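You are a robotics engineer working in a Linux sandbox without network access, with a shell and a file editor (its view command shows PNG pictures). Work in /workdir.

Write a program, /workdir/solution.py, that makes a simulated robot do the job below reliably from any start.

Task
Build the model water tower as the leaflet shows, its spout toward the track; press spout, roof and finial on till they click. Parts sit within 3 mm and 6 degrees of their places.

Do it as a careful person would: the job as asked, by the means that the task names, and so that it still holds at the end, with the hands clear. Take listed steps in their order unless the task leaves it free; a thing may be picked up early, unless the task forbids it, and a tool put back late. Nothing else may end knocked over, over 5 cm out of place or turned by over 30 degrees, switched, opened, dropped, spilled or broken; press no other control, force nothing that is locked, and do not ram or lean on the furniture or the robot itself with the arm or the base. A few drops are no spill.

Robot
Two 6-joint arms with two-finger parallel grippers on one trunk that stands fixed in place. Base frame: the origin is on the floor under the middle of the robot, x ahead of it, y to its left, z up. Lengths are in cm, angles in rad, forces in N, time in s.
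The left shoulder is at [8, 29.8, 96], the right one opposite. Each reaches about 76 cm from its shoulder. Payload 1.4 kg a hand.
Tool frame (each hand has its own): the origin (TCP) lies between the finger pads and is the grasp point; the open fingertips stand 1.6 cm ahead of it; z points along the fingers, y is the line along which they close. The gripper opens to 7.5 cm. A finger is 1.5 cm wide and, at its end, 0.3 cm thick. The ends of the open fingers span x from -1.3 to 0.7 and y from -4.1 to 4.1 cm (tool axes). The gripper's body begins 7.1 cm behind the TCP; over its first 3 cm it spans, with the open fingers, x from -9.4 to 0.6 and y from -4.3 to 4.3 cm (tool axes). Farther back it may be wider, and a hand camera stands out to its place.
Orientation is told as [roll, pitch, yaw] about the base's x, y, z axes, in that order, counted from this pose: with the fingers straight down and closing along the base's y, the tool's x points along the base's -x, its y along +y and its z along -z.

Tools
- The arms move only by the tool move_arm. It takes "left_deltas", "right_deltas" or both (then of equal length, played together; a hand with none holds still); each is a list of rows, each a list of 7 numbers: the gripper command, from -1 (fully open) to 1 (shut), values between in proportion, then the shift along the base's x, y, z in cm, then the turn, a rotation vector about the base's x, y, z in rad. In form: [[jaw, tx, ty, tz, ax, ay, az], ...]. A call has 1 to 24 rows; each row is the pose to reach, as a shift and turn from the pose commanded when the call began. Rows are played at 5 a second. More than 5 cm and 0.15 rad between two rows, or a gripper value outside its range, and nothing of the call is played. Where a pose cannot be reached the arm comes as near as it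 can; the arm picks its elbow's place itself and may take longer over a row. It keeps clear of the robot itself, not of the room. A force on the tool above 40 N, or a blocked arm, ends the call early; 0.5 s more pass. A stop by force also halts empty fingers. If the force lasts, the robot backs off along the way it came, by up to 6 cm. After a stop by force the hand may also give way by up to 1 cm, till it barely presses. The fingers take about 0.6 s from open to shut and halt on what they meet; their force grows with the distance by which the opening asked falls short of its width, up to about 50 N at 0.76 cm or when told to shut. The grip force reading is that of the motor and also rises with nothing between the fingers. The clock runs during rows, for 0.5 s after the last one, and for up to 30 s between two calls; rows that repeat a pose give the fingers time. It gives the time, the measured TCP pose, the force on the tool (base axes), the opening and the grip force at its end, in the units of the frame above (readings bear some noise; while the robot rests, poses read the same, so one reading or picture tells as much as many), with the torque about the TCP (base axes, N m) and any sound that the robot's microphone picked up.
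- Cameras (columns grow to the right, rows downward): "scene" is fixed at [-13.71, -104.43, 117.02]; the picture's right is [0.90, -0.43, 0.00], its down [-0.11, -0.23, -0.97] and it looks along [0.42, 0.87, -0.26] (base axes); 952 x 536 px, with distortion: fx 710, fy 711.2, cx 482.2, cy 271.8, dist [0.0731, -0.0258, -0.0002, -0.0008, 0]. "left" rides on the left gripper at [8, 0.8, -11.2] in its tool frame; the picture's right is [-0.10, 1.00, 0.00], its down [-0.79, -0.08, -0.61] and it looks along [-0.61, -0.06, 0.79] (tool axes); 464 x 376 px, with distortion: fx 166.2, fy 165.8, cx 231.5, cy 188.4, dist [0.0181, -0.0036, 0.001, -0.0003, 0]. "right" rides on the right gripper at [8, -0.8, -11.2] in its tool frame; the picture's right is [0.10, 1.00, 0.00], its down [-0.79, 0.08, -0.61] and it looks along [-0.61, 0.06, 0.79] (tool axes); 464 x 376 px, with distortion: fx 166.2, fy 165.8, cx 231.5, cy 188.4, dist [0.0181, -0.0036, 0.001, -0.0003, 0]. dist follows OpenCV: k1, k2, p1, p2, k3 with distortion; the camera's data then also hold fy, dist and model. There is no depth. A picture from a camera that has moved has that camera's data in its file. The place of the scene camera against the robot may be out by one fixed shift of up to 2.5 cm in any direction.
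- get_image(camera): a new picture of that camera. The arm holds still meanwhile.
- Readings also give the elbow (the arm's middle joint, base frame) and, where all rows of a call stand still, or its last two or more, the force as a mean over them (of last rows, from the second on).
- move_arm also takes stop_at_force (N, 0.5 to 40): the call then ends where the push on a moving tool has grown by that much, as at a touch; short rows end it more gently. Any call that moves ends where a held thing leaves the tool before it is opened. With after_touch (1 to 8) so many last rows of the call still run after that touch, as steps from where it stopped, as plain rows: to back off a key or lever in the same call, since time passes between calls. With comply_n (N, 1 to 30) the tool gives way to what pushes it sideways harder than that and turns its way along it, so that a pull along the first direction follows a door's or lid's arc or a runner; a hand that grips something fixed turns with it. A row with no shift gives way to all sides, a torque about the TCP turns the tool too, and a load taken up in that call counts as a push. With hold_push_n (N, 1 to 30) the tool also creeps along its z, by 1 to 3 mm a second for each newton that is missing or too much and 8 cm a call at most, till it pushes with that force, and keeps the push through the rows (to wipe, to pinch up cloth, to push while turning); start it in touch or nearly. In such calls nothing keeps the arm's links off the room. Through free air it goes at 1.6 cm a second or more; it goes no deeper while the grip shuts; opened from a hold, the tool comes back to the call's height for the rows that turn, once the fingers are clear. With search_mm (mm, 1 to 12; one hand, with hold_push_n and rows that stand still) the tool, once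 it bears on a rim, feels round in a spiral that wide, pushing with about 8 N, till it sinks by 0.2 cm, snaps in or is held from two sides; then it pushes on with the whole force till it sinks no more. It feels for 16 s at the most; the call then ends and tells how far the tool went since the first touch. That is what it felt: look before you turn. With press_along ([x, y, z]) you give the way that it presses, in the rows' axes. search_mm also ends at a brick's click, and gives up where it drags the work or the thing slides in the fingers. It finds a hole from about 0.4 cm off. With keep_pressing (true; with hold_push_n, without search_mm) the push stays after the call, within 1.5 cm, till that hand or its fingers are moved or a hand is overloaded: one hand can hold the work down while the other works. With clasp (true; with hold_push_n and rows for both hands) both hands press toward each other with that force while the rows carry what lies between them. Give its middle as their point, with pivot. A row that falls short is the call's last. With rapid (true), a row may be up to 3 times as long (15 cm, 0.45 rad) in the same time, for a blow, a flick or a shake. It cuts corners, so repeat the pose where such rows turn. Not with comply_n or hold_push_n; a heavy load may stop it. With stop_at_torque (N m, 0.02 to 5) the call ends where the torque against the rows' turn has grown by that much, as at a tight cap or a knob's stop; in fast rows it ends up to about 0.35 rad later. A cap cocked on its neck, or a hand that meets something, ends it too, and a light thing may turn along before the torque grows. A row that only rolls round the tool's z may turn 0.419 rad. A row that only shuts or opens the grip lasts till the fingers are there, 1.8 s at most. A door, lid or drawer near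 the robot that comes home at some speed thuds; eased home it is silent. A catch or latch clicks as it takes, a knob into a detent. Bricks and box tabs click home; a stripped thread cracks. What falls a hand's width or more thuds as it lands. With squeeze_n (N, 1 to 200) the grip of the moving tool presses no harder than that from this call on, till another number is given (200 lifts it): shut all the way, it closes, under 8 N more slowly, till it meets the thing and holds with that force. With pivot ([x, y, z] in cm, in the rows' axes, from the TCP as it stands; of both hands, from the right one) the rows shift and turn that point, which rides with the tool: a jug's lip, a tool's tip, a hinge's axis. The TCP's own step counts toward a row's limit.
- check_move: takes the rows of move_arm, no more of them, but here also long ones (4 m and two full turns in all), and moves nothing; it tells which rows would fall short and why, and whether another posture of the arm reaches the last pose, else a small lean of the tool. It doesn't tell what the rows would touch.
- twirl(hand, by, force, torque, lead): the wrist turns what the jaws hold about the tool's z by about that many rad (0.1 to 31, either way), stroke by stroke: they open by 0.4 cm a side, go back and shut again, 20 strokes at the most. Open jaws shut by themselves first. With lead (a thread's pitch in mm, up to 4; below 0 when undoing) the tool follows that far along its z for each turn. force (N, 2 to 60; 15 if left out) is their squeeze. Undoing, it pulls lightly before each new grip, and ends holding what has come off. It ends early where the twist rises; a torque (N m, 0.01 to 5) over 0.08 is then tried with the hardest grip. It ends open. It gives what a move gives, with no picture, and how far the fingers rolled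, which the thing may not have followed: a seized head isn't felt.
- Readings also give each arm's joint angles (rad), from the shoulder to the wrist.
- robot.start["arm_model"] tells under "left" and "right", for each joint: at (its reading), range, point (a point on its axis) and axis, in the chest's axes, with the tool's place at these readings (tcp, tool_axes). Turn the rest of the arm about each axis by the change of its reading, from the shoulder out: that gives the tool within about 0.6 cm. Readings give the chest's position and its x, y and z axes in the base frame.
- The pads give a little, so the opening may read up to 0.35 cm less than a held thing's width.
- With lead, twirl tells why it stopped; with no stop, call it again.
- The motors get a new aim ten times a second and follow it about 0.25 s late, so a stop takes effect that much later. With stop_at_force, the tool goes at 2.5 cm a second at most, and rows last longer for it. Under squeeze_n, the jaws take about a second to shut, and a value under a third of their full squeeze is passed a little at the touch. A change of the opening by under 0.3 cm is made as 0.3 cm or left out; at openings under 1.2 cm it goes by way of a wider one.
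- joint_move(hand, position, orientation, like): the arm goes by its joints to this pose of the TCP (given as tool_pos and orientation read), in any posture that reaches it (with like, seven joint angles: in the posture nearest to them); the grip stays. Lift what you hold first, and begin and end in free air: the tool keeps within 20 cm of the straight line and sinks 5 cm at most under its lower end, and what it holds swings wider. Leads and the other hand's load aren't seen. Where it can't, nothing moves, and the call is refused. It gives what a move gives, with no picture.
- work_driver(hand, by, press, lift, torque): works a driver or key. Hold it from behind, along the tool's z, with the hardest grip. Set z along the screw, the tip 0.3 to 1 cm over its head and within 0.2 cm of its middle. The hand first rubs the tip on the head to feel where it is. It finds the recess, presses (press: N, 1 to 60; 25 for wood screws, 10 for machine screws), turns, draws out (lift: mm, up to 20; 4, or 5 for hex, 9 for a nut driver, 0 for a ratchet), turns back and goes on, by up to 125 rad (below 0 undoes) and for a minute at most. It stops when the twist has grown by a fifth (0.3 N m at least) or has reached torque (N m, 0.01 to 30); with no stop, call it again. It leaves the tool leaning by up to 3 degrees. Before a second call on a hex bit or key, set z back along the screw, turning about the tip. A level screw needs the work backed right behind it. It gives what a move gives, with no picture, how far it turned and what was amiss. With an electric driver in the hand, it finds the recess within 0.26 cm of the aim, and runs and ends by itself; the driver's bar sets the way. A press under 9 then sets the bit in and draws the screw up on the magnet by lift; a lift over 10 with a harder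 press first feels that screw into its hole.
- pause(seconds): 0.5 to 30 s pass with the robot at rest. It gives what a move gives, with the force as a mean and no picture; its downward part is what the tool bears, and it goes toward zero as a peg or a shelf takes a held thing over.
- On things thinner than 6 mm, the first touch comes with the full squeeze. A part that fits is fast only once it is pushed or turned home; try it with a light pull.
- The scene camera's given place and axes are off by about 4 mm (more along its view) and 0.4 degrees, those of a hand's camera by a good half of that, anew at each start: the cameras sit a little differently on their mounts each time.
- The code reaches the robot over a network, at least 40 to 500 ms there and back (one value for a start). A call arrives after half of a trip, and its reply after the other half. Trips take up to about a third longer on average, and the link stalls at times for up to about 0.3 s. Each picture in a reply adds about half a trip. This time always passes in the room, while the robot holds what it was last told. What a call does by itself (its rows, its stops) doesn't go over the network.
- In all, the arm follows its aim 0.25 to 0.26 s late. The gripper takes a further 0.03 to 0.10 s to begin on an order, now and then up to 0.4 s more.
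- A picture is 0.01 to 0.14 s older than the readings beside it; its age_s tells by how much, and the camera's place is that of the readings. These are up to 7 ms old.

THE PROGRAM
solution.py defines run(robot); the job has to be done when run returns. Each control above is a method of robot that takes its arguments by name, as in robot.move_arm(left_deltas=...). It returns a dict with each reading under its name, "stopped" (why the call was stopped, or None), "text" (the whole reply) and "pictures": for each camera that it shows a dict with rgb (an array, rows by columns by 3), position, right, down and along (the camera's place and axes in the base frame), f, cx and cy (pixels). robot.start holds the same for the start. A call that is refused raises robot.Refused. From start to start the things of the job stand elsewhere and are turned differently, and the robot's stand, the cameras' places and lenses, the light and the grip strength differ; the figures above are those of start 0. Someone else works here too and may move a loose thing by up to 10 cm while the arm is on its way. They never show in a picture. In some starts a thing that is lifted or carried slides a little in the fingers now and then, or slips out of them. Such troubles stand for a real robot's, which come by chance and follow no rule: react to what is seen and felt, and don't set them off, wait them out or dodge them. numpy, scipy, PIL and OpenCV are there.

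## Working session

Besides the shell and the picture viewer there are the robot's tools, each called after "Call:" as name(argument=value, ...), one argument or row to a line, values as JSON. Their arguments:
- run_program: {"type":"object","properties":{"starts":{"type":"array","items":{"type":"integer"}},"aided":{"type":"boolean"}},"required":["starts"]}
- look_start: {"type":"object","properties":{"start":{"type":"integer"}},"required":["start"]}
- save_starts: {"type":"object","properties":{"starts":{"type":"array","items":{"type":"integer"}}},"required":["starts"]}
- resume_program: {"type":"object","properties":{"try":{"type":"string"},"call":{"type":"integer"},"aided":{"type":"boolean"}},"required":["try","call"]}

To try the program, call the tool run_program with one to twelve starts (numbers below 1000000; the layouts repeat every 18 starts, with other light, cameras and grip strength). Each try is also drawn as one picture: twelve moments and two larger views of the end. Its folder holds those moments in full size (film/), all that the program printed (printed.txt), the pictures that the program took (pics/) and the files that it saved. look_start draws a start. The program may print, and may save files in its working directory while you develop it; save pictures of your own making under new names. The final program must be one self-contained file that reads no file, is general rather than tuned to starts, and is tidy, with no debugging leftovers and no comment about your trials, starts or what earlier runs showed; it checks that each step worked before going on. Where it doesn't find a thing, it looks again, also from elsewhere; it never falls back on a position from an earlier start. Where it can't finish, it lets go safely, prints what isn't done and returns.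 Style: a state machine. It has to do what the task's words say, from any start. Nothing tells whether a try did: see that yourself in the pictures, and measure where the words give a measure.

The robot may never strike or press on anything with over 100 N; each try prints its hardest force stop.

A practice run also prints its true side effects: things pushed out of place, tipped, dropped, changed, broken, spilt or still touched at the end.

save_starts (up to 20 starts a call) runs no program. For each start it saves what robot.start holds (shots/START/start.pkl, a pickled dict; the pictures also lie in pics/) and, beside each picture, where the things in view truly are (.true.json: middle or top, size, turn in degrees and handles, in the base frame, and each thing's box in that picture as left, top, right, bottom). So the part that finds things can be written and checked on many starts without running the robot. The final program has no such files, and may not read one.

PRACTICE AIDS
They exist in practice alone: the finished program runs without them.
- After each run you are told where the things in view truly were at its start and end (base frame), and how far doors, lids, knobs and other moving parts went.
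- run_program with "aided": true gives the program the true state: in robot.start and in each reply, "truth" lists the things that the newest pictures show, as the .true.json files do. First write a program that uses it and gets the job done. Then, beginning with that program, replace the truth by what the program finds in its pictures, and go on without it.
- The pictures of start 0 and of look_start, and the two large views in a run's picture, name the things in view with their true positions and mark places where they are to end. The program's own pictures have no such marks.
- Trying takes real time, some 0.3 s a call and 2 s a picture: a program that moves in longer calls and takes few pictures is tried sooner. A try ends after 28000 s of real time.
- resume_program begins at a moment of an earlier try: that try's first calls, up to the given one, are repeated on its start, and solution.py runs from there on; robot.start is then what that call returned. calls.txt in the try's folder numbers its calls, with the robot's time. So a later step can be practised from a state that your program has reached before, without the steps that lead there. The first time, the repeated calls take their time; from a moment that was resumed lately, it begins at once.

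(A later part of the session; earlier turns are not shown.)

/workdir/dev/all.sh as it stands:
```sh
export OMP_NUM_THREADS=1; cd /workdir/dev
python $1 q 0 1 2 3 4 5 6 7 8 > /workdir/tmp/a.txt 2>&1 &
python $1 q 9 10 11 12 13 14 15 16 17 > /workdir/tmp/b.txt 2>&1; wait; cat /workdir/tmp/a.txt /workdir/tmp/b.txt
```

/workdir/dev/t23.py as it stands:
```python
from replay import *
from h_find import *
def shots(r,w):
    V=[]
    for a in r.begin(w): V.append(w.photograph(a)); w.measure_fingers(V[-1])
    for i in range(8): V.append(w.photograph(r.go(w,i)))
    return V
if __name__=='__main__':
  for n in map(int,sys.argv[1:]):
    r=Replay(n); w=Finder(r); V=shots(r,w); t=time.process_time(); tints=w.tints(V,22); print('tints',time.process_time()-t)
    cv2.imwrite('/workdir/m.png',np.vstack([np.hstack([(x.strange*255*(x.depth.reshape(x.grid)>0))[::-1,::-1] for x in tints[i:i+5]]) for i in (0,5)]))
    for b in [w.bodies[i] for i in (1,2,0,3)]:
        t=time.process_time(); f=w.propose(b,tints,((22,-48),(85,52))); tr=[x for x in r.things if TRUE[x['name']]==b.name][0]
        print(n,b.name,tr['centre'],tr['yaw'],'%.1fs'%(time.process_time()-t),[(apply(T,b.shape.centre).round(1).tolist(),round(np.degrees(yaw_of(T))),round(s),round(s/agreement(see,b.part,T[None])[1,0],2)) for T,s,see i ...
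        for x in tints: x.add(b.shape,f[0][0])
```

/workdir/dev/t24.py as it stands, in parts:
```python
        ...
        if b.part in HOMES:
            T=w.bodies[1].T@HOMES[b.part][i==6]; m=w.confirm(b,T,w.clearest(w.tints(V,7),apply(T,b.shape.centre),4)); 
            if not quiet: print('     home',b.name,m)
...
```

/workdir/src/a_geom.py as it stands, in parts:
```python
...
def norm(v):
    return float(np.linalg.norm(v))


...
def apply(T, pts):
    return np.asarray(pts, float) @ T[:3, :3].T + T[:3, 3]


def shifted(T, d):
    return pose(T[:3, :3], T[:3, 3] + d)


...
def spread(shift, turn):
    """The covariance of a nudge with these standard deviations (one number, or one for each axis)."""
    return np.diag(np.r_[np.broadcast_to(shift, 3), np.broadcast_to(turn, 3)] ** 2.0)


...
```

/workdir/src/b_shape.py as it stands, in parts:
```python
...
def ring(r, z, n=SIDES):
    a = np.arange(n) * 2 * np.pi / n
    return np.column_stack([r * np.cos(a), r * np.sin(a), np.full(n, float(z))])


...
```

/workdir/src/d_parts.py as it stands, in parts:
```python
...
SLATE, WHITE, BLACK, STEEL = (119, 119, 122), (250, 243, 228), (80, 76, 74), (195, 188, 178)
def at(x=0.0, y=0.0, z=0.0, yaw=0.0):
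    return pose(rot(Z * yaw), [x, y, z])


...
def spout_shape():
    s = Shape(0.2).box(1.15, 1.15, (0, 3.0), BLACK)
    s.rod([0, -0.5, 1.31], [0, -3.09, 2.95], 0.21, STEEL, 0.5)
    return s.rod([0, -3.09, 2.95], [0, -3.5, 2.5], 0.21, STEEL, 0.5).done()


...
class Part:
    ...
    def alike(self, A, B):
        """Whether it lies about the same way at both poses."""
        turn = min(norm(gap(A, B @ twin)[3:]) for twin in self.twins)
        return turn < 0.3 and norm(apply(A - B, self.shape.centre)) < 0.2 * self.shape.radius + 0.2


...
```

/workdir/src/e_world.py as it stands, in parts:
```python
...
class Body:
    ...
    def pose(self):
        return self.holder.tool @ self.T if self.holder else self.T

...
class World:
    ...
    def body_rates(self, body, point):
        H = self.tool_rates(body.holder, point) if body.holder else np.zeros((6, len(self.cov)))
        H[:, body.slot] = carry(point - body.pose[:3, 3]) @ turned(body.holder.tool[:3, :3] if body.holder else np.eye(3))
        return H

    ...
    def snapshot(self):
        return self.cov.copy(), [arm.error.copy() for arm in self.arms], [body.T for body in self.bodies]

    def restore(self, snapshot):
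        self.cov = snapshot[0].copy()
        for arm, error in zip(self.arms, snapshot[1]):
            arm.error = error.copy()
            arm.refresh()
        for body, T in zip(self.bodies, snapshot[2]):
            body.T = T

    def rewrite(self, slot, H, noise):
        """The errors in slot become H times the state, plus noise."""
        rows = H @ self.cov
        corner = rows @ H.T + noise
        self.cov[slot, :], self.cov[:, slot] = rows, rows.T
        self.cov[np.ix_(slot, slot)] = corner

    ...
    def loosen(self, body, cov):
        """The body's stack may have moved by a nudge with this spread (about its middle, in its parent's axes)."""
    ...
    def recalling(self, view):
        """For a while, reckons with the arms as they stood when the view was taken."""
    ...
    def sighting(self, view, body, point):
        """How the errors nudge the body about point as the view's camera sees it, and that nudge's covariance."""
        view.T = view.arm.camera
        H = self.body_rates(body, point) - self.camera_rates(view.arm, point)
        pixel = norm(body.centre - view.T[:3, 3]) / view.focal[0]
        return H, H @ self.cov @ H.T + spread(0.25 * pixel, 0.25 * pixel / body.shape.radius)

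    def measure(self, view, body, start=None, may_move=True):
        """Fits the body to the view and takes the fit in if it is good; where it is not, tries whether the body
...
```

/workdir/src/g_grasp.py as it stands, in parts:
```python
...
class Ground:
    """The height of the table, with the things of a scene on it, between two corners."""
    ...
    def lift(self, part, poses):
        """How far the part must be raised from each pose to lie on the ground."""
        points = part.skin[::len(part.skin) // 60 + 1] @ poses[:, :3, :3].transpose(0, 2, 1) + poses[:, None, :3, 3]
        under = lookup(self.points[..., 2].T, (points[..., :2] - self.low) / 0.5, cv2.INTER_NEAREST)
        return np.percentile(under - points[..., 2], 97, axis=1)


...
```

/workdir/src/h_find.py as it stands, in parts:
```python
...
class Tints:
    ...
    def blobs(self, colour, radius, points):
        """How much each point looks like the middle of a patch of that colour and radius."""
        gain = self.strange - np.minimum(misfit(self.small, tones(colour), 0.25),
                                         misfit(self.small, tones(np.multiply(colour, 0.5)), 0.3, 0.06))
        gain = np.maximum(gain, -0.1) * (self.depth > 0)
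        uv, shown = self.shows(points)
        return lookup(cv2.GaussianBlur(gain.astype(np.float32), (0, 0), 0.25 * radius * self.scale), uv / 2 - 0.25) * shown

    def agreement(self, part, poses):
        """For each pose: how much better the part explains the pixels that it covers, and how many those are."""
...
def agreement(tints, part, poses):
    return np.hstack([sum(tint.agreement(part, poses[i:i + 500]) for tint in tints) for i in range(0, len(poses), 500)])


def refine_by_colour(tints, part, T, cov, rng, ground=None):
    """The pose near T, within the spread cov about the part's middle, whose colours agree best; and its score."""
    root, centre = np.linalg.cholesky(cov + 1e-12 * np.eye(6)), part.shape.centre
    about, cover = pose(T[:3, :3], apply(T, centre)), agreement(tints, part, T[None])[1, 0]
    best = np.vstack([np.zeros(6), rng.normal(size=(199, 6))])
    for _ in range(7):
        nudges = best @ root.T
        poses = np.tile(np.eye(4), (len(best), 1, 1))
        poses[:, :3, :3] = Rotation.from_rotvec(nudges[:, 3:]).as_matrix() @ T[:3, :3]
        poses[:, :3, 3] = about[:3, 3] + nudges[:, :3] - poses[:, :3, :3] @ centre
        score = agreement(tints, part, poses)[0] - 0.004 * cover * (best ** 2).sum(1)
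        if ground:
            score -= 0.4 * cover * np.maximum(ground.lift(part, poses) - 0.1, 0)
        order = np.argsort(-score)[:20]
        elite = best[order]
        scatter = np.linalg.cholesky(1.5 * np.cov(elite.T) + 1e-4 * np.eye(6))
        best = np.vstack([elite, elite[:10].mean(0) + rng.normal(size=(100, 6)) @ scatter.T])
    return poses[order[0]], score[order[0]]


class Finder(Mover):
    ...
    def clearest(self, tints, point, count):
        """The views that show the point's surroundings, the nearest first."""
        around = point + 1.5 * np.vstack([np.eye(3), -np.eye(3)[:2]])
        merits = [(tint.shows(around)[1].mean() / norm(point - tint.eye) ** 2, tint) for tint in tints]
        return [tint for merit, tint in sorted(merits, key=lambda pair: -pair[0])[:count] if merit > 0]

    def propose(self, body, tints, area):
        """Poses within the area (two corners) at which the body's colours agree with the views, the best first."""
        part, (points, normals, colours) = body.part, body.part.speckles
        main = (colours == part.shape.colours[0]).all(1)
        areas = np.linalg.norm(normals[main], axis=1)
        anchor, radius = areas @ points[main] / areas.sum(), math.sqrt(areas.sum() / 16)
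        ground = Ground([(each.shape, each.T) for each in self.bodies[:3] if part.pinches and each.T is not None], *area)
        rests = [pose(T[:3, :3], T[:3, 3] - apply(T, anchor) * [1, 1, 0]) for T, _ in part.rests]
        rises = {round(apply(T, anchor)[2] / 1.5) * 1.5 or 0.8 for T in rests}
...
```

```bash
cd /workdir/dev; export OMP_NUM_THREADS=1; sed -i 's/w.locate(w.bodies\[0\],V,area); tints=.*/order=w.bodies[:4]/' t24.py; (python t24.py 0 4 5 > ../tmp/a.txt &  python t24.py 7 10 14 > ../tmp/b.txt; wait); cat ../tmp/a.txt ../tmp/b.txt | awk '/^       /{prev=$0;next} /^[0-9]/{print;n++;next} {if((n==0&&/trestle rack/)||(n==1&&/spout/)||(n==2&&/roof/)||(n==3&&/platform/)||(n==4&&/spout/)||(n==5&&/spout|finial/)) print $0 prev}' | cut -c1-220;  python t25.py 0:1 4:8 5:10 7:7 10:8 14:8 14:11 | cut -c1-300
```

```text
     trestle rack [ 47.33 -13.18  72.8 ] [ 0. -0.  1.] score 25956 share 0.65 match 0.60 ev 547 merit 2082 [ 47.72 -13.04  72.8 ]       0.58/215 0.68/215 0.68/239! 0.62/207! 0.73/287 0.68/138 0.65/304 0.66/227
     trestle rack [47.38 36.46 72.8 ] [-0. -0.  1.] score 16477 share 0.54 match 0.23 ev -80 merit 837 [47.45 36.7  72.8 ]       0.31/226! 0.31/228! 0.36/233! 0.39/231! 0.44/117 0.40/180!
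0 28s dz -0 -8 -3 1 -13 -6 -4 6 -14 | casing 0.34 t-2 y0 | finial 0.07 t-12 y0
     spout [47.867 15.977 72.978] [0.996 0.074 0.043] score 141 share 0.27 match 0.73 ev 63 merit 69 [47.866 16.013 72.971]       0.70/56 0.80/51 0.78/31
     spout [47.173 17.361 74.595] [-0.083 -0.993 -0.082] score 127 share 0.26 match 0.65 ev 40 merit 46 [47.188 17.538 74.577]       0.75/45 0.59/33 0.66/29
     spout [46.571 27.601 74.004] [ 0.096 -0.995 -0.008] score 119 share 0.29 match 0.15 ev -14 merit -8 [46.571 27.601 74.004]       0.27/39! 0.42/23! 0.15/35!
     spout [48.221 26.791 72.31 ] [-0.978  0.177  0.107] score 116 share 0.33 match 0.15 ev -10 merit -4 [48.221 26.791 72.31 ]       0.24/35! 0.38/20! 0.20/19!
     spout [48.024 26.464 72.396] [ 0.994  0.104 -0.031] score 111 share 0.30 match 0.15 ev -12 merit -6 [48.024 26.464 72.396]       0.25/39! 0.33/20! 0.20/21!
     spout [45.848 28.423 72.941] [ 0.952 -0.291  0.094] score 103 share 0.26 match 0.14 ev -16 merit -10 [45.848 28.423 72.941]       0.22/41! 0.34/24! 0.20/39!
     spout [46.991 28.727 72.52 ] [0.02  0.64  0.768] score 102 share 0.23 match 0.12 ev -16 merit -11 [46.991 28.727 72.52 ]       0.25/40! 0.31/22! 0.11/34!
     spout [46.552 27.216 74.011] [-0.058 -0.996 -0.069] score 97 share 0.24 match 0.15 ev -13 merit -8 [46.552 27.216 74.011]       0.32/34! 0.31/23! 0.15/31!
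     spout [45.728 26.316 73.611] [-0.043 -0.102  0.994] score 78 share 0.02 match 0.20 ev -8 merit -8 [45.99  25.761 73.556]       0.25/44! 0.24/22! 0.43/21
4 28s dz -8 -9 -4 -22 -23 -8 6 -13 5
     roof [30.636 20.79  73.063] [ 0.115  0.11  -0.987] score 956 share 0.37 match 0.59 ev 76 merit 125 [30.818 20.93  72.882]       0.74/93 0.48/90 0.56/73
     roof [30.643 21.005 73.4  ] [-0.549 -0.11  -0.829] score 921 share 0.36 match 0.45 ev 42 merit 89 [30.911 21.059 73.102]       0.68/99 0.35/85! 0.45/76
     roof [30.05  21.058 73.433] [-0.488 -0.114 -0.866] score 906 share 0.36 match 0.22 ev -20 merit 27 [30.05  21.058 73.433]       0.34/105! 0.42/87! 0.39/81!
     roof [29.512 20.948 73.832] [-0.539 -0.146 -0.83 ] score 881 share 0.33 match 0.17 ev -34 merit 11 [29.512 20.948 73.832]       0.26/106! 0.25/86! 0.38/78!
     roof [30.631 20.485 73.697] [-0.549 -0.133 -0.825] score 865 share 0.30 match 0.28 ev -5 merit 36 [30.887 20.69  73.625]       0.29/112! 0.40/81! 0.49/77
     roof [30.284 20.476 74.055] [-0.501 -0.08  -0.862] score 850 share 0.17 match 0.29 ev -2 merit 22 [30.339 21.308 74.176]       0.40/111! 0.43/84 0.36/77!
     roof [30.363 20.634 74.322] [-0.026  0.053  0.998] score 773 share 0.35 match 0.62 ev 76 merit 132 [30.746 20.682 74.143]       0.67/93 0.59/71 0.61/68
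     roof [28.869 21.355 75.044] [ 0.506 -0.822  0.261] score 558 share 0.35 match 0.10 ev -42 merit -12 [28.869 21.355 75.044]       0.18/78! 0.17/73! 0.17/60!
     roof [29.875 20.866 74.726] [ 0.533 -0.782 -0.323] score 546 share 0.34 match 0.11 ev -51 merit -20 [29.875 20.866 74.726]       0.21/108! 0.17/84! 0.19/79!
     roof [28.708 20.817 74.844] [ 0.505 -0.836  0.213] score 530 share 0.36 match 0.11 ev -41 merit -12 [28.708 20.817 74.844]       0.17/87! 0.18/66! 0.20/61!
5 26s dz -9 -14 -18 -29 -7 -9 -7 19 -3 | atform 0.31 t1 y-0
     platform [59.79 -4.43 75.81] [ 0.06  0.99 -0.11] score 473 share 0.21 match 0.37 ev 10 merit 30 [59.71 -4.39 76.2 ]       0.61/55 0.28/27! 0.39/45!
     platform [59.9  -4.41 75.83] [ 0.03 -0.99 -0.14] score 445 share 0.14 match 0.44 ev 27 merit 42 [60.05 -4.32 75.9 ]       0.74/64! 0.58/33 0.69/73!
     platform [58.84 -4.5  76.08] [-0.01  1.    0.07] score 423 share 0.21 match 0.24 ev -11 merit 7 [59.19 -4.29 76.2 ]       0.37/87! 0.44/37 0.24/61!
     platform [59.08 -4.23 76.08] [ 0.05 -0.99  0.12] score 402 share 0.12 match 0.28 ev -4 merit 8 [59.14 -4.1  76.14]       0.43/89! 0.44/49 0.37/95!
     platform [27.11 30.6  73.79] [0.   0.18 0.98] score 365 share 0.16 match 0.67 ev 140 merit 186 [27.28 30.64 74.07]       0.73/147 0.68/130 0.62/88
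     platform [26.67 31.2  74.08] [ 0.16 -0.05  0.99] score 299 share 0.14 match 0.19 ev -40 merit -24 [26.67 31.2  74.08]       0.32/160! 0.35/131! 0.28/82!
     platform [59.67 -4.83 74.86] [-0.99  0.02  0.11] score 295 share 0.26 match 0.19 ev -12 merit 3 [59.67 -4.83 74.86]       0.35/39! 0.21/39! 0.41/39!
     platform [58.98 -3.69 75.08] [0.99 0.05 0.09] score 277 share 0.19 match 0.13 ev -27 merit -13 [58.98 -3.69 75.08]       0.26/59! 0.16/40! 0.23/67!
     platform [59.68 -3.43 75.04] [-1.   -0.02 -0.03] score 266 share 0.18 match 0.21 ev -7 merit 6 [59.68 -3.43 75.04]       0.36/41! 0.40/24! 0.37/32!
     platform [60.73 -4.51 75.27] [-1.    0.06 -0.06] score 231 share 0.23 match 0.32 ev 3 merit 16 [60.73 -4.51 75.27]       0.64/27! 0.27/17! 0.68/32!
7 30s dz -6 -8 -1 -2 -7 -8 -8 -11 11 | ladder 0.14 t0 y5
     spout [25.429 10.672 72.554] [0.12  0.672 0.731] score 110 share 0.24 match 0.35 ev 9 merit 14 [25.428 10.633 72.535]       0.46/48 0.42/40 0.41/53!
     spout [25.303 13.316 72.68 ] [-0.117  0.721  0.683] score 102 share 0.27 match 0.17 ev -16 merit -10 [25.303 13.316 72.68 ]       0.41/50! 0.26/36! 0.19/41!
     spout [25.259 11.439 74.316] [ 0.014 -0.998 -0.062] score 98 share 0.25 match 0.17 ev -16 merit -11 [25.259 11.439 74.316]       0.39/40! 0.37/36! 0.19/57!
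     spout [24.948 11.94  74.208] [ 0.129 -0.991 -0.031] score 82 share 0.18 match 0.27 ev -2 merit 1 [25.312 11.898 74.184]       0.45/44 0.37/39! 0.26/40!
     spout [25.469 10.416 73.454] [0.119 0.35  0.929] score 81 share 0.24 match 0.20 ev -12 merit -8 [25.469 10.416 73.454]       0.41/42! 0.26/36! 0.37/57!
     spout [25.406 13.493 73.828] [ 0.237 -0.275  0.932] score 79 share 0.26 match 0.15 ev -18 merit -15 [25.406 13.493 73.828]       0.20/40! 0.41/35! 0.18/47!
     spout [25.213 13.458 73.802] [ 0.046 -0.275 -0.96 ] score 79 share 0.23 match 0.18 ev -15 merit -10 [25.213 13.458 73.802]       0.23/37! 0.31/32! 0.36/58!
     spout [25.42  10.494 73.789] [-0.078  0.302 -0.95 ] score 76 share 0.22 match 0.29 ev 0 merit 4 [25.486 10.352 73.862]       0.40/39! 0.26/32! 0.43/53
     spout [23.68  11.945 72.451] [0.987 0.133 0.086] score 68 share 0.16 match 0.21 ev -14 merit -10 [23.68  11.945 72.451]       0.36/56! 0.40/47! 0.33/61!
     spout [55.916 25.388 74.715] [ 0.024 -0.993 -0.116] score 56 share 0.15 match 0.54 ev 25 merit 27 [55.9   25.315 74.626]       0.54/30 0.59/40 0.58/21
10 29s dz 5 -4 -8 -17 143 -15 -14 -2 6 | e rack 0.31 t0 y0 | casing 0.31 t0 y0 | spout 1.52 t2 y0 | ladder 0.19 t5 y1
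     spout [46.737 35.937 74.462] [ 0.154 -0.987 -0.05 ] score 190 share 0.34 match 0.56 ev 29 merit 37 [46.707 35.824 74.413]       0.55/41 0.62/24 0.60/36
     spout [46.267 35.875 74.359] [-0.129 -0.992 -0.001] score 174 share 0.35 match 0.58 ev 30 merit 37 [46.445 35.843 74.383]       0.63/38 0.64/19 0.57/38
     spout [47.061 35.616 72.48 ] [0.06  0.62  0.783] score 169 share 0.25 match 0.40 ev 11 merit 16 [47.332 35.273 72.426]       0.50/43 0.54/23 0.34/28!
     spout [46.87  37.057 72.88 ] [ 0.98   0.19  -0.055] score 161 share 0.33 match 0.64 ev 37 merit 45 [46.929 36.914 72.752]       0.64/42 0.65/24 0.72/35
     spout [46.845 36.738 73.473] [-0.291  0.059 -0.955] score 159 share 0.42 match 0.36 ev 8 merit 17 [46.994 36.612 73.535]       0.44/37 0.60/23 0.24/31!
     spout [46.929 37.084 72.484] [-0.982  0.184 -0.049] score 148 share 0.30 match 0.55 ev 25 merit 32 [46.973 36.971 72.489]       0.52/36 0.56/21 0.67/32
     spout [46.889 36.856 73.509] [ 0.36  -0.035  0.932] score 146 share 0.35 match 0.34 ev 6 merit 16 [46.882 36.728 73.573]       0.45/42 0.49/25 0.27/36!
     spout [44.678 35.461 73.941] [-0.204 -0.283  0.937] score 142 share 0.41 match 0.26 ev -2 merit 5 [44.634 35.273 73.932]       0.31/39! 0.57/22 0.27/29!
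     spout [44.36  35.453 74.078] [ 0.024 -0.196 -0.98 ] score 140 share 0.33 match 0.33 ev 5 merit 12 [44.545 35.39  74.124]       0.46/46 0.43/28 0.25/38!
     spout [47.459 35.443 73.514] [-0.125  0.22   0.967] score 138 share 0.27 match 0.36 ev 9 merit 16 [47.425 35.084 73.493]       0.49/45 0.49/27 0.29/38!
     finial [31.323  6.036 72.761] [0.24  0.968 0.072] score 121 share 0.60 match 0.51 ev 13 merit 19 [31.386  5.992 72.742]       0.63/19 0.43/18 0.61/16
     finial [31.554  5.558 73.185] [-0.116  0.164  0.98 ] score 108 share 0.57 match 0.49 ev 11 merit 18 [31.605  5.496 73.188]       0.64/15 0.49/13 0.52/13
     finial [31.644  5.418 72.64 ] [ 0.263  0.953 -0.151] score 102 share 0.53 match 0.20 ev -4 merit 1 [31.644  5.418 72.64 ]       0.38/17! 0.31/18! 0.42/15!
14 25s dz -21 -7 1 6 5 -8 -0 14 -9 | casing 0.07 t-9 y0
0:1 trestle rack [ 47.5 -13.   72.8] [([47.2, -13.3, 72.8], [0.0, -0.0, 1.0], 23858), ([47.9, -13.3, 72.8], [0.0, 0.0, 1.0], 19019), ([47.9, -13.4, 72.8], [0.0, -0.0, 1.0], 18701), ([48.7, -11.5, 72.8], [0.0, -0.0, 1.0], 15104)]
4:8 spout [47.2 15.8 73.2] [([47.8, 15.9, 73.0], [1.0, 0.1, 0.1], 141), ([47.0, 27.9, 74.0], [0.0, -1.0, -0.0], 127), ([47.1, 17.4, 74.6], [-0.1, -1.0, -0.1], 126), ([48.2, 26.9, 72.3], [-1.0, 0.1, 0.0], 119), ([48.1, 26.7, 72.4], [1.0, 0.1, -0.0], 115), ([47.6, 28.9, 72.5], [0.0, 0.7, 0.7], 112), (
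5:10 roof [31.1 20.4 74.2] [([30.5, 20.7, 73.1], [0.1, 0.0, -1.0], 938), ([30.4, 20.9, 73.4], [-0.6, -0.1, -0.8], 921), ([29.7, 21.4, 73.4], [-0.5, -0.1, -0.9], 907), ([29.7, 20.7, 73.5], [-0.5, -0.1, -0.8], 893), ([29.4, 20.9, 73.9], [-0.5, -0.2, -0.8], 875), ([30.7, 20.4, 73.7], [-0.6, -0.1, -0.8]
7:7 platform [27.4 30.4 74.1] [([59.7, -4.4, 76.0], [0.1, 1.0, -0.1], 463), ([59.8, -4.3, 75.8], [0.0, -1.0, -0.1], 427), ([58.7, -4.5, 76.2], [0.0, 1.0, 0.1], 419), ([58.9, -4.3, 76.0], [0.1, -1.0, 0.1], 396), ([24.8, 29.9, 74.9], [0.9, -0.0, 0.4], 383), ([24.7, 29.8, 75.4], [-0.0, 1.0, -0.3], 371)
10:8 spout [55.8 23.7 73.2] [([25.4, 10.6, 72.7], [0.1, 0.7, 0.8], 109), ([25.3, 13.3, 72.7], [-0.1, 0.7, 0.7], 101), ([25.3, 12.3, 74.1], [0.2, -1.0, -0.0], 91), ([24.9, 11.9, 74.1], [0.1, -1.0, -0.0], 82), ([25.2, 13.3, 73.8], [0.1, -0.3, -1.0], 78), ([25.6, 10.3, 73.5], [0.1, 0.3, 0.9], 78), ([25
14:8 spout [47.4 37.  72.7] [([46.6, 36.1, 74.6], [0.2, -1.0, -0.0], 193), ([46.4, 36.0, 74.3], [-0.1, -1.0, 0.0], 172), ([47.1, 35.7, 72.5], [0.1, 0.6, 0.8], 171), ([46.9, 37.1, 72.9], [1.0, 0.2, -0.1], 163), ([46.9, 37.2, 72.5], [-1.0, 0.2, -0.0], 150), ([46.8, 36.9, 73.5], [0.4, -0.0, 0.9], 145),
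14:11 finial [31.7  6.3 72.6] [([31.3, 6.1, 72.7], [0.2, 1.0, 0.1], 121), ([31.5, 5.6, 73.2], [-0.1, 0.2, 1.0], 107), ([31.6, 5.4, 72.6], [0.2, 1.0, -0.2], 102), ([20.7, 1.0, 72.9], [0.2, 1.0, -0.1], 56), ([20.7, -0.2, 72.7], [0.2, 1.0, -0.1], 55), ([20.6, 0.5, 72.6], [0.2, 1.0, 0.1], 53), ([20.8, 1
```

View /workdir/m.png

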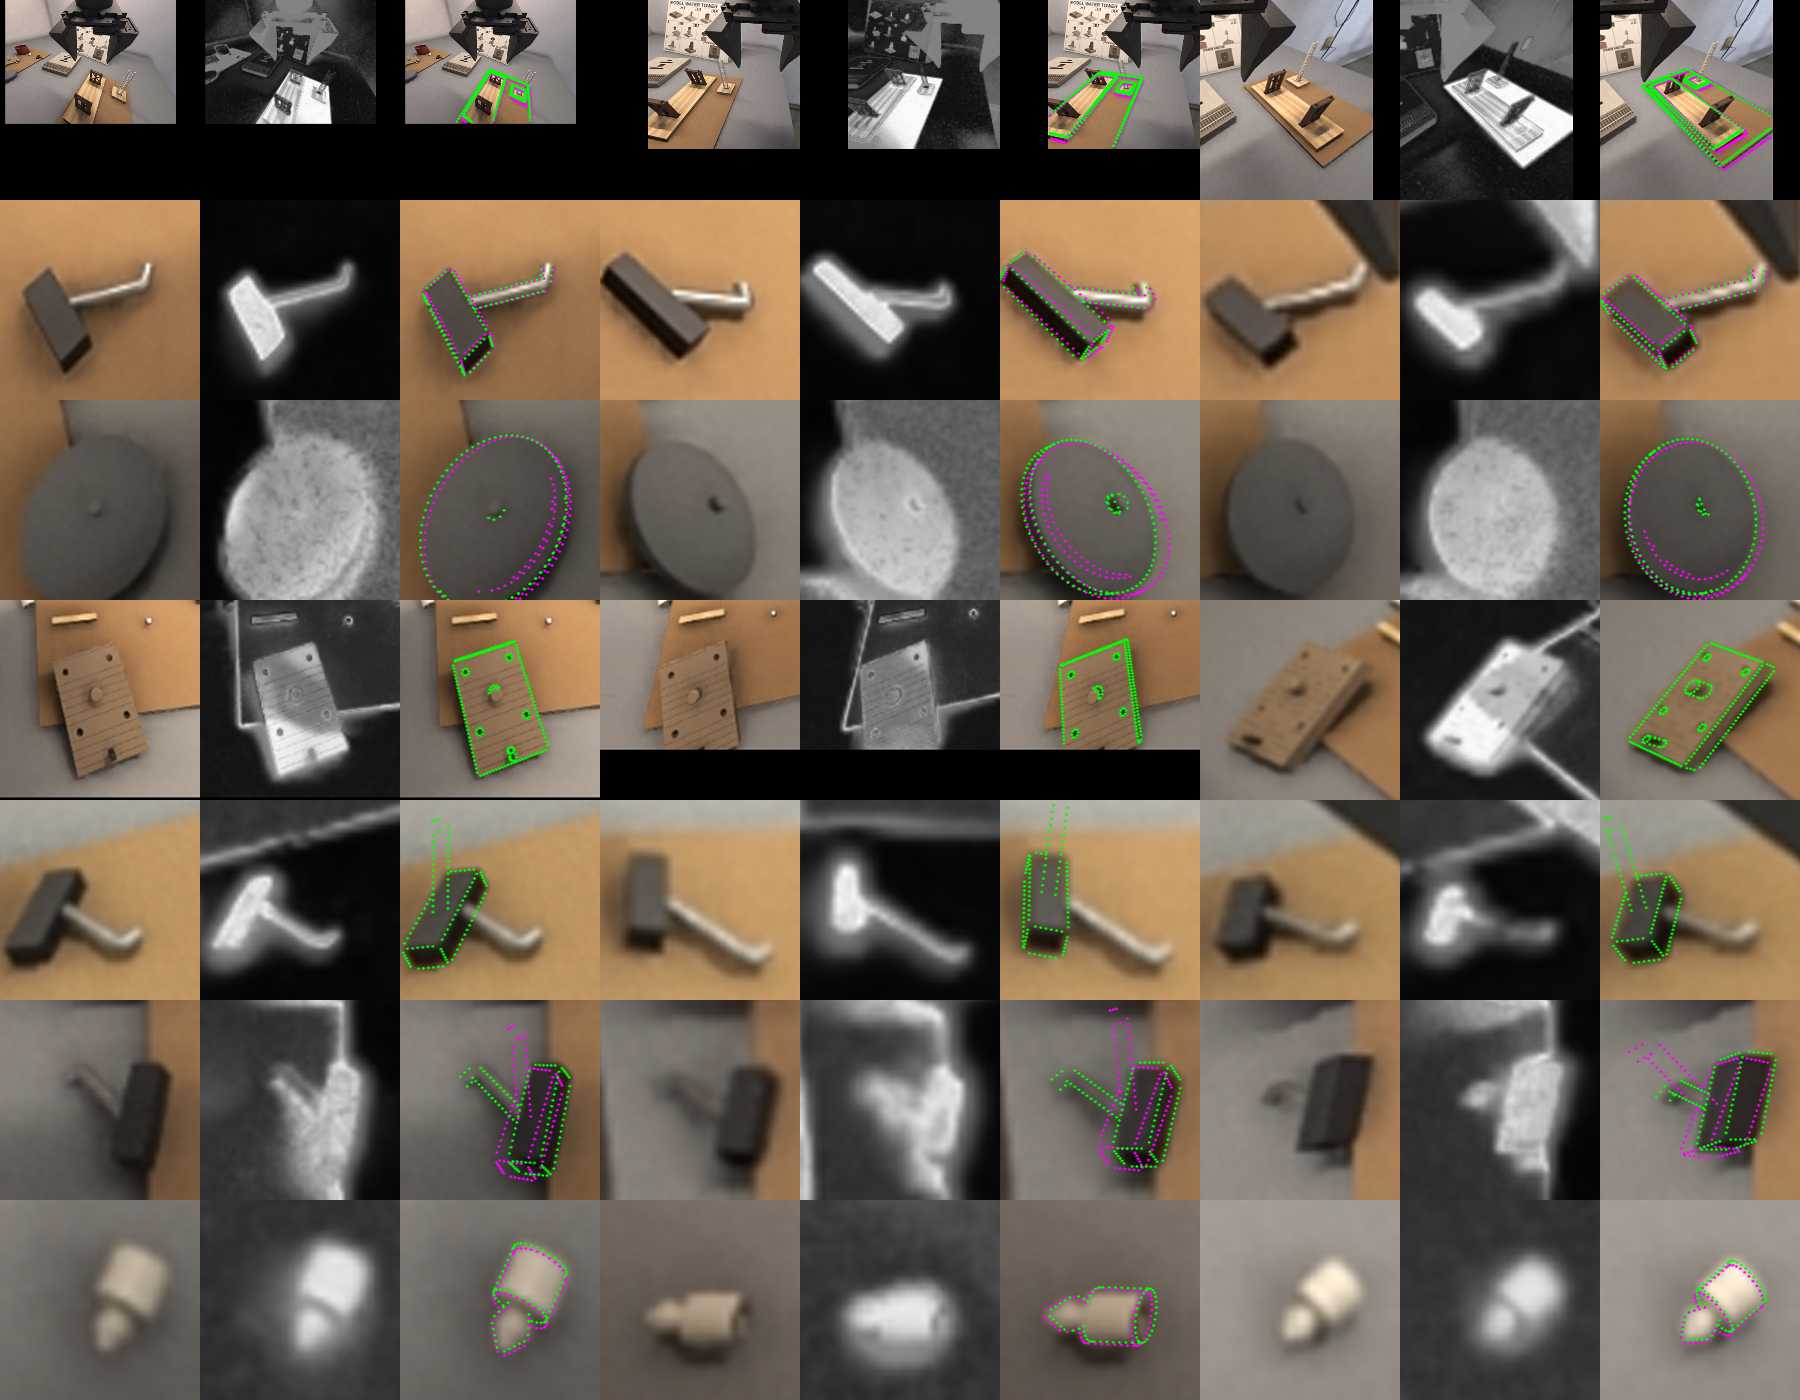

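```bash
cd /workdir; python - <<'E'
def sub(f,a,b,n=1):
    s=open(f).read(); assert a in s,(f,a); open(f,'w').write(s.replace(a,b,n))
sub('src/d_parts.py','0.21, STEEL, 0.5)','0.21, STEEL)',2)
f='src/h_find.py'
s=open(f).read(); i=s.index('    def propose(')
s=s[:i]+'''    def suspects(self, part, tints, ground):
        """For each place where the part's colour shows: the views of it, and likely poses there, the best first."""
        points, normals, colours = part.speckles
        main = (colours == part.shape.colours[0]).all(1)
        areas = np.linalg.norm(normals[main], axis=1)
        anchor, radius = areas @ points[main] / areas.sum(), math.sqrt(areas.sum() / 16)
        rests = [shifted(T, -apply(T, anchor) * [1, 1, 0]) for T, _ in part.rests]
        rises = {round(apply(T, anchor)[2] / 1.5) * 1.5 or 0.8 for T in rests}
        spots = np.array([ground.points + rise * Z for rise in rises])
        heat = sum(tint.blobs(part.shape.colours[0], radius, spots) for tint in tints).max(0)
        steps = (0.2 * radius + 0.15) * np.vstack([np.zeros(3), ring(1, 0, 6), ring(2, 0, 12)])
        found, hottest = [], abs(heat.max())
        while len(found) < 6 and heat.max() > 0.25 * hottest:
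            peak = ground.points[np.unravel_index(heat.argmax(), heat.shape)]
            heat[np.linalg.norm((ground.points - peak)[..., :2], axis=-1) < 1.5 * radius + 1.5] = 0
            seeing, seeds = self.clearest(tints, peak + Z, 3 if part.pinches else 9), []
            for rest in rests if seeing else []:
                yaws = np.arange(0, 2 * np.pi / (len(part.twins) if abs(rest[2, 2]) > 0.99 else 1) - 0.01, np.pi / 10)
                if part.faces_robot:
                    yaws = np.linspace(-0.6, 0.6, 5) - np.pi / 2
                poses = np.array([at(*(peak + step)[:2], 0, yaw) @ rest for yaw in yaws for step in steps])
                poses[:, 2, 3] += ground.lift(part, poses)
                score = agreement(seeing, part, poses)[0].reshape(len(yaws), -1)
                top = score.max(1) * (1.3 if rest[2, 2] > 0.9 else 1)
                seeds += [(top[i], poses[i * len(steps) + score[i].argmax()])
                          for i in np.flatnonzero((top >= np.roll(top, 1)) & (top >= np.roll(top, -1)))]
            found.append((seeing, [T for _, T in sorted(seeds, key=lambda seed: -seed[0])]))
        return found

    def confirm(self, body, tints):
        """Fits the body to the views in turn. Gives the share of its edges that were found, and a weight of evidence."""
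        fits = []
        for tint in tints:
            with self.recalling(tint.view):
                cov = self.sighting(tint.view, body, body.centre)[1]
                vague = math.sqrt(np.trace(cov[:3, :3])) > 0.8
                start = refine_by_colour([tint], body.part, body.pose, cov, self.rng) if vague else None
                fits.append(self.measure(tint.view, body, start, may_move=False))
        found, count = sum(fit.count * fit.match * (1 if fit.good else 0.6) for fit in fits), sum(fit.count for fit in fits)
        gain, cover = agreement(tints, body.part, body.pose[None])[:, 0]
        print("      ", body.name, body.centre, body.T[2, :3], " ".join("%.2f/%.0f%s" % (f.match, f.count, "" if f.good else "!") for f in fits), "share %.2f ev %.0f + %.0f" % (gain / (cover + 1), found - 0.3 * count, 0.05 * gain))  #DBG
        return found / (count + 5) * (gain > 0.03 * cover), found - 0.3 * count + 0.05 * gain

    def locate(self, body, views, area):
        """Looks for the body within the area (two corners); tells whether it was found."""
        body.T, part = None, body.part
        tints = self.tints(views, 7 if part.pinches else 22)
        ground = Ground([(each.shape, each.T) for each in self.bodies[:3] if part.pinches and each.T is not None], *area)
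        if part.pinches:
            rough, fine = spread([0.1 * part.shape.radius + 0.1] * 2 + [0.3], 0.1), spread([0.3, 0.3, 0.2], 0.08)
        else:
            rough, fine = spread([1, 1, 0.01], [0.001, 0.001, 0.12]), spread([3, 3, 0.02], [0.001, 0.001, 0.1])
        before, best, best_merit, tried = self.snapshot(), None, 0.0, []
        places = [[0.0, seeing, poses] for seeing, poses in self.suspects(part, tints, ground)]
        for turn in range(10 if part.pinches else 4):
            for place in places:
                merit, seeing, poses = place
                if turn >= len(poses) or (turn >= 2 and merit < 0.5 * best_merit) or (turn >= 4 and merit <= 0):
                    continue
                T = refine_by_colour(seeing, part, poses[turn], rough, self.rng, ground)
                if any(part.alike(T, other) for other in tried):
                    continue
                tried.append(T)
                self.put(body, T, fine)
                match, merit = self.confirm(body, seeing)
                merit *= 1.15 if T[2, 2] > 0.9 else 1
                place[0] = max(place[0], merit)
                if match > 0.38 and merit > best_merit:
                    best, best_merit = self.snapshot(), merit
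                self.restore(before)
        self.restore(best or before)
        return bool(best)

    def plug(self, body, base, T, cov):
        """Starts the body's estimate afresh, as plugged into base at the pose T."""
        self.put(body, T, spread(0, 0))
        self.rewrite(body.slot, self.body_rates(base, T[:3, 3]), 0)
        self.loosen(body, cov)
        body.base = base
'''
s=s.replace('''whose colours agree best; and its score."""''','''whose colours agree best."""''').replace("return poses[order[0]], score[order[0]]","return poses[order[0]]")
open(f,'w').write(s)
s=open('dev/t24.py').read()
s=s.replace("m=w.confirm(b,T,w.clearest","w.plug(b,w.bodies[1],T,spread(.1,.02)); m=w.confirm(b,w.clearest")
open('dev/t24.py','w').write(s)
E
time bash dev/all.sh t24.py
```

```text
0 40s dz -7 -12 -5 -51 -21 5 -2 10 -4 | ooting 0.86 t0 y-2 | e rack 0.73 t0 y-1 | eaflet 1.67 t0 y-3 | casing 1.26 t-2 y0 | bent 0.77 t1 y-1 | bent 0.63 t1 y0 | atform 0.60 t-0 y-1 | spout 0.46 t-0 y0 | roof 0.41 t0 y0 | finial 0.47 t-14 y0 | ladder 0.67 t1 y-6
1 42s dz 3 -5 -3 -0 -8 -15 -3 -3 -3 | eaflet 1.62 t0 y0
2 38s dz -197 -8 -7 -1 0 -6 -3 17 1 | casing 33.32 t99 y-18
3 40s dz 18 -6 -0 -21 -12 -3 -6 -8 -2 | casing 0.54 t8 y-1 | atform 0.32 t-1 y-0
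4 38s dz -11 -7 -5 -21 -13 -10 4 -9 1
5 38s dz -4 -5 -10 -24 -2 -12 -16 11 -4
6 43s dz -8 -11 -8 9 -8 -3 -7 6 3 | ooting 0.58 t0 y-1 | e rack 0.54 t0 y-0 | casing 0.58 t0 y-1 | bent 0.47 t0 y0 | bent 0.34 t1 y0 | atform 0.67 t-1 y-0 | spout 0.40 t-1 y0 | roof 0.33 t-1 y0 | finial 0.40 t-1 y0 | ladder 0.49 t1 y-1
7 42s dz 2 -6 -2 -7 -17 -9 -20 -11 3 | ladder 0.18 t0 y4
8 41s dz 15 -10 -3 -1 40 -11 -4 1 -0
9 41s dz 2 -3 -7 -15 -0 -7 -8 6 -0 | eaflet 1.51 t0 y-0
10 41s dz 3 -3 -6 -24 -5 -15 -18 -6 4
11 37s dz -2 -7 -12 -43 -4 -4 -12 0 | eaflet NONE | spout 0.31 t1 y0
12 39s dz 9 -11 -8 3 -14 -11 -3 4 -3
13 41s dz -9 -7 -4 -82 -7 6 -0 41 -0 | atform 0.09 t179 y-1
14 41s dz -5 -2 4 9 -8 -1 11 -3 | eaflet NONE | casing 0.05 t-9 y0
15 38s dz -9 -3 -3 -9 -1 -23 -12 4 1 | ooting 0.46 t0 y0 | eaflet 8.48 t0 y-0 | casing 0.31 t179 y0
16 42s dz -0 -10 -4 -4 3 -3 -16 10 3 | finial 0.16 t-4 y0
17 39s dz -10 -11 -3 -2 14 9 2 7 -1 | eaflet 2.32 t0 y-0 | casing 0.18 t179 y0
real	6m5.859s
user	11m59.401s
sys	0m4.583s
```

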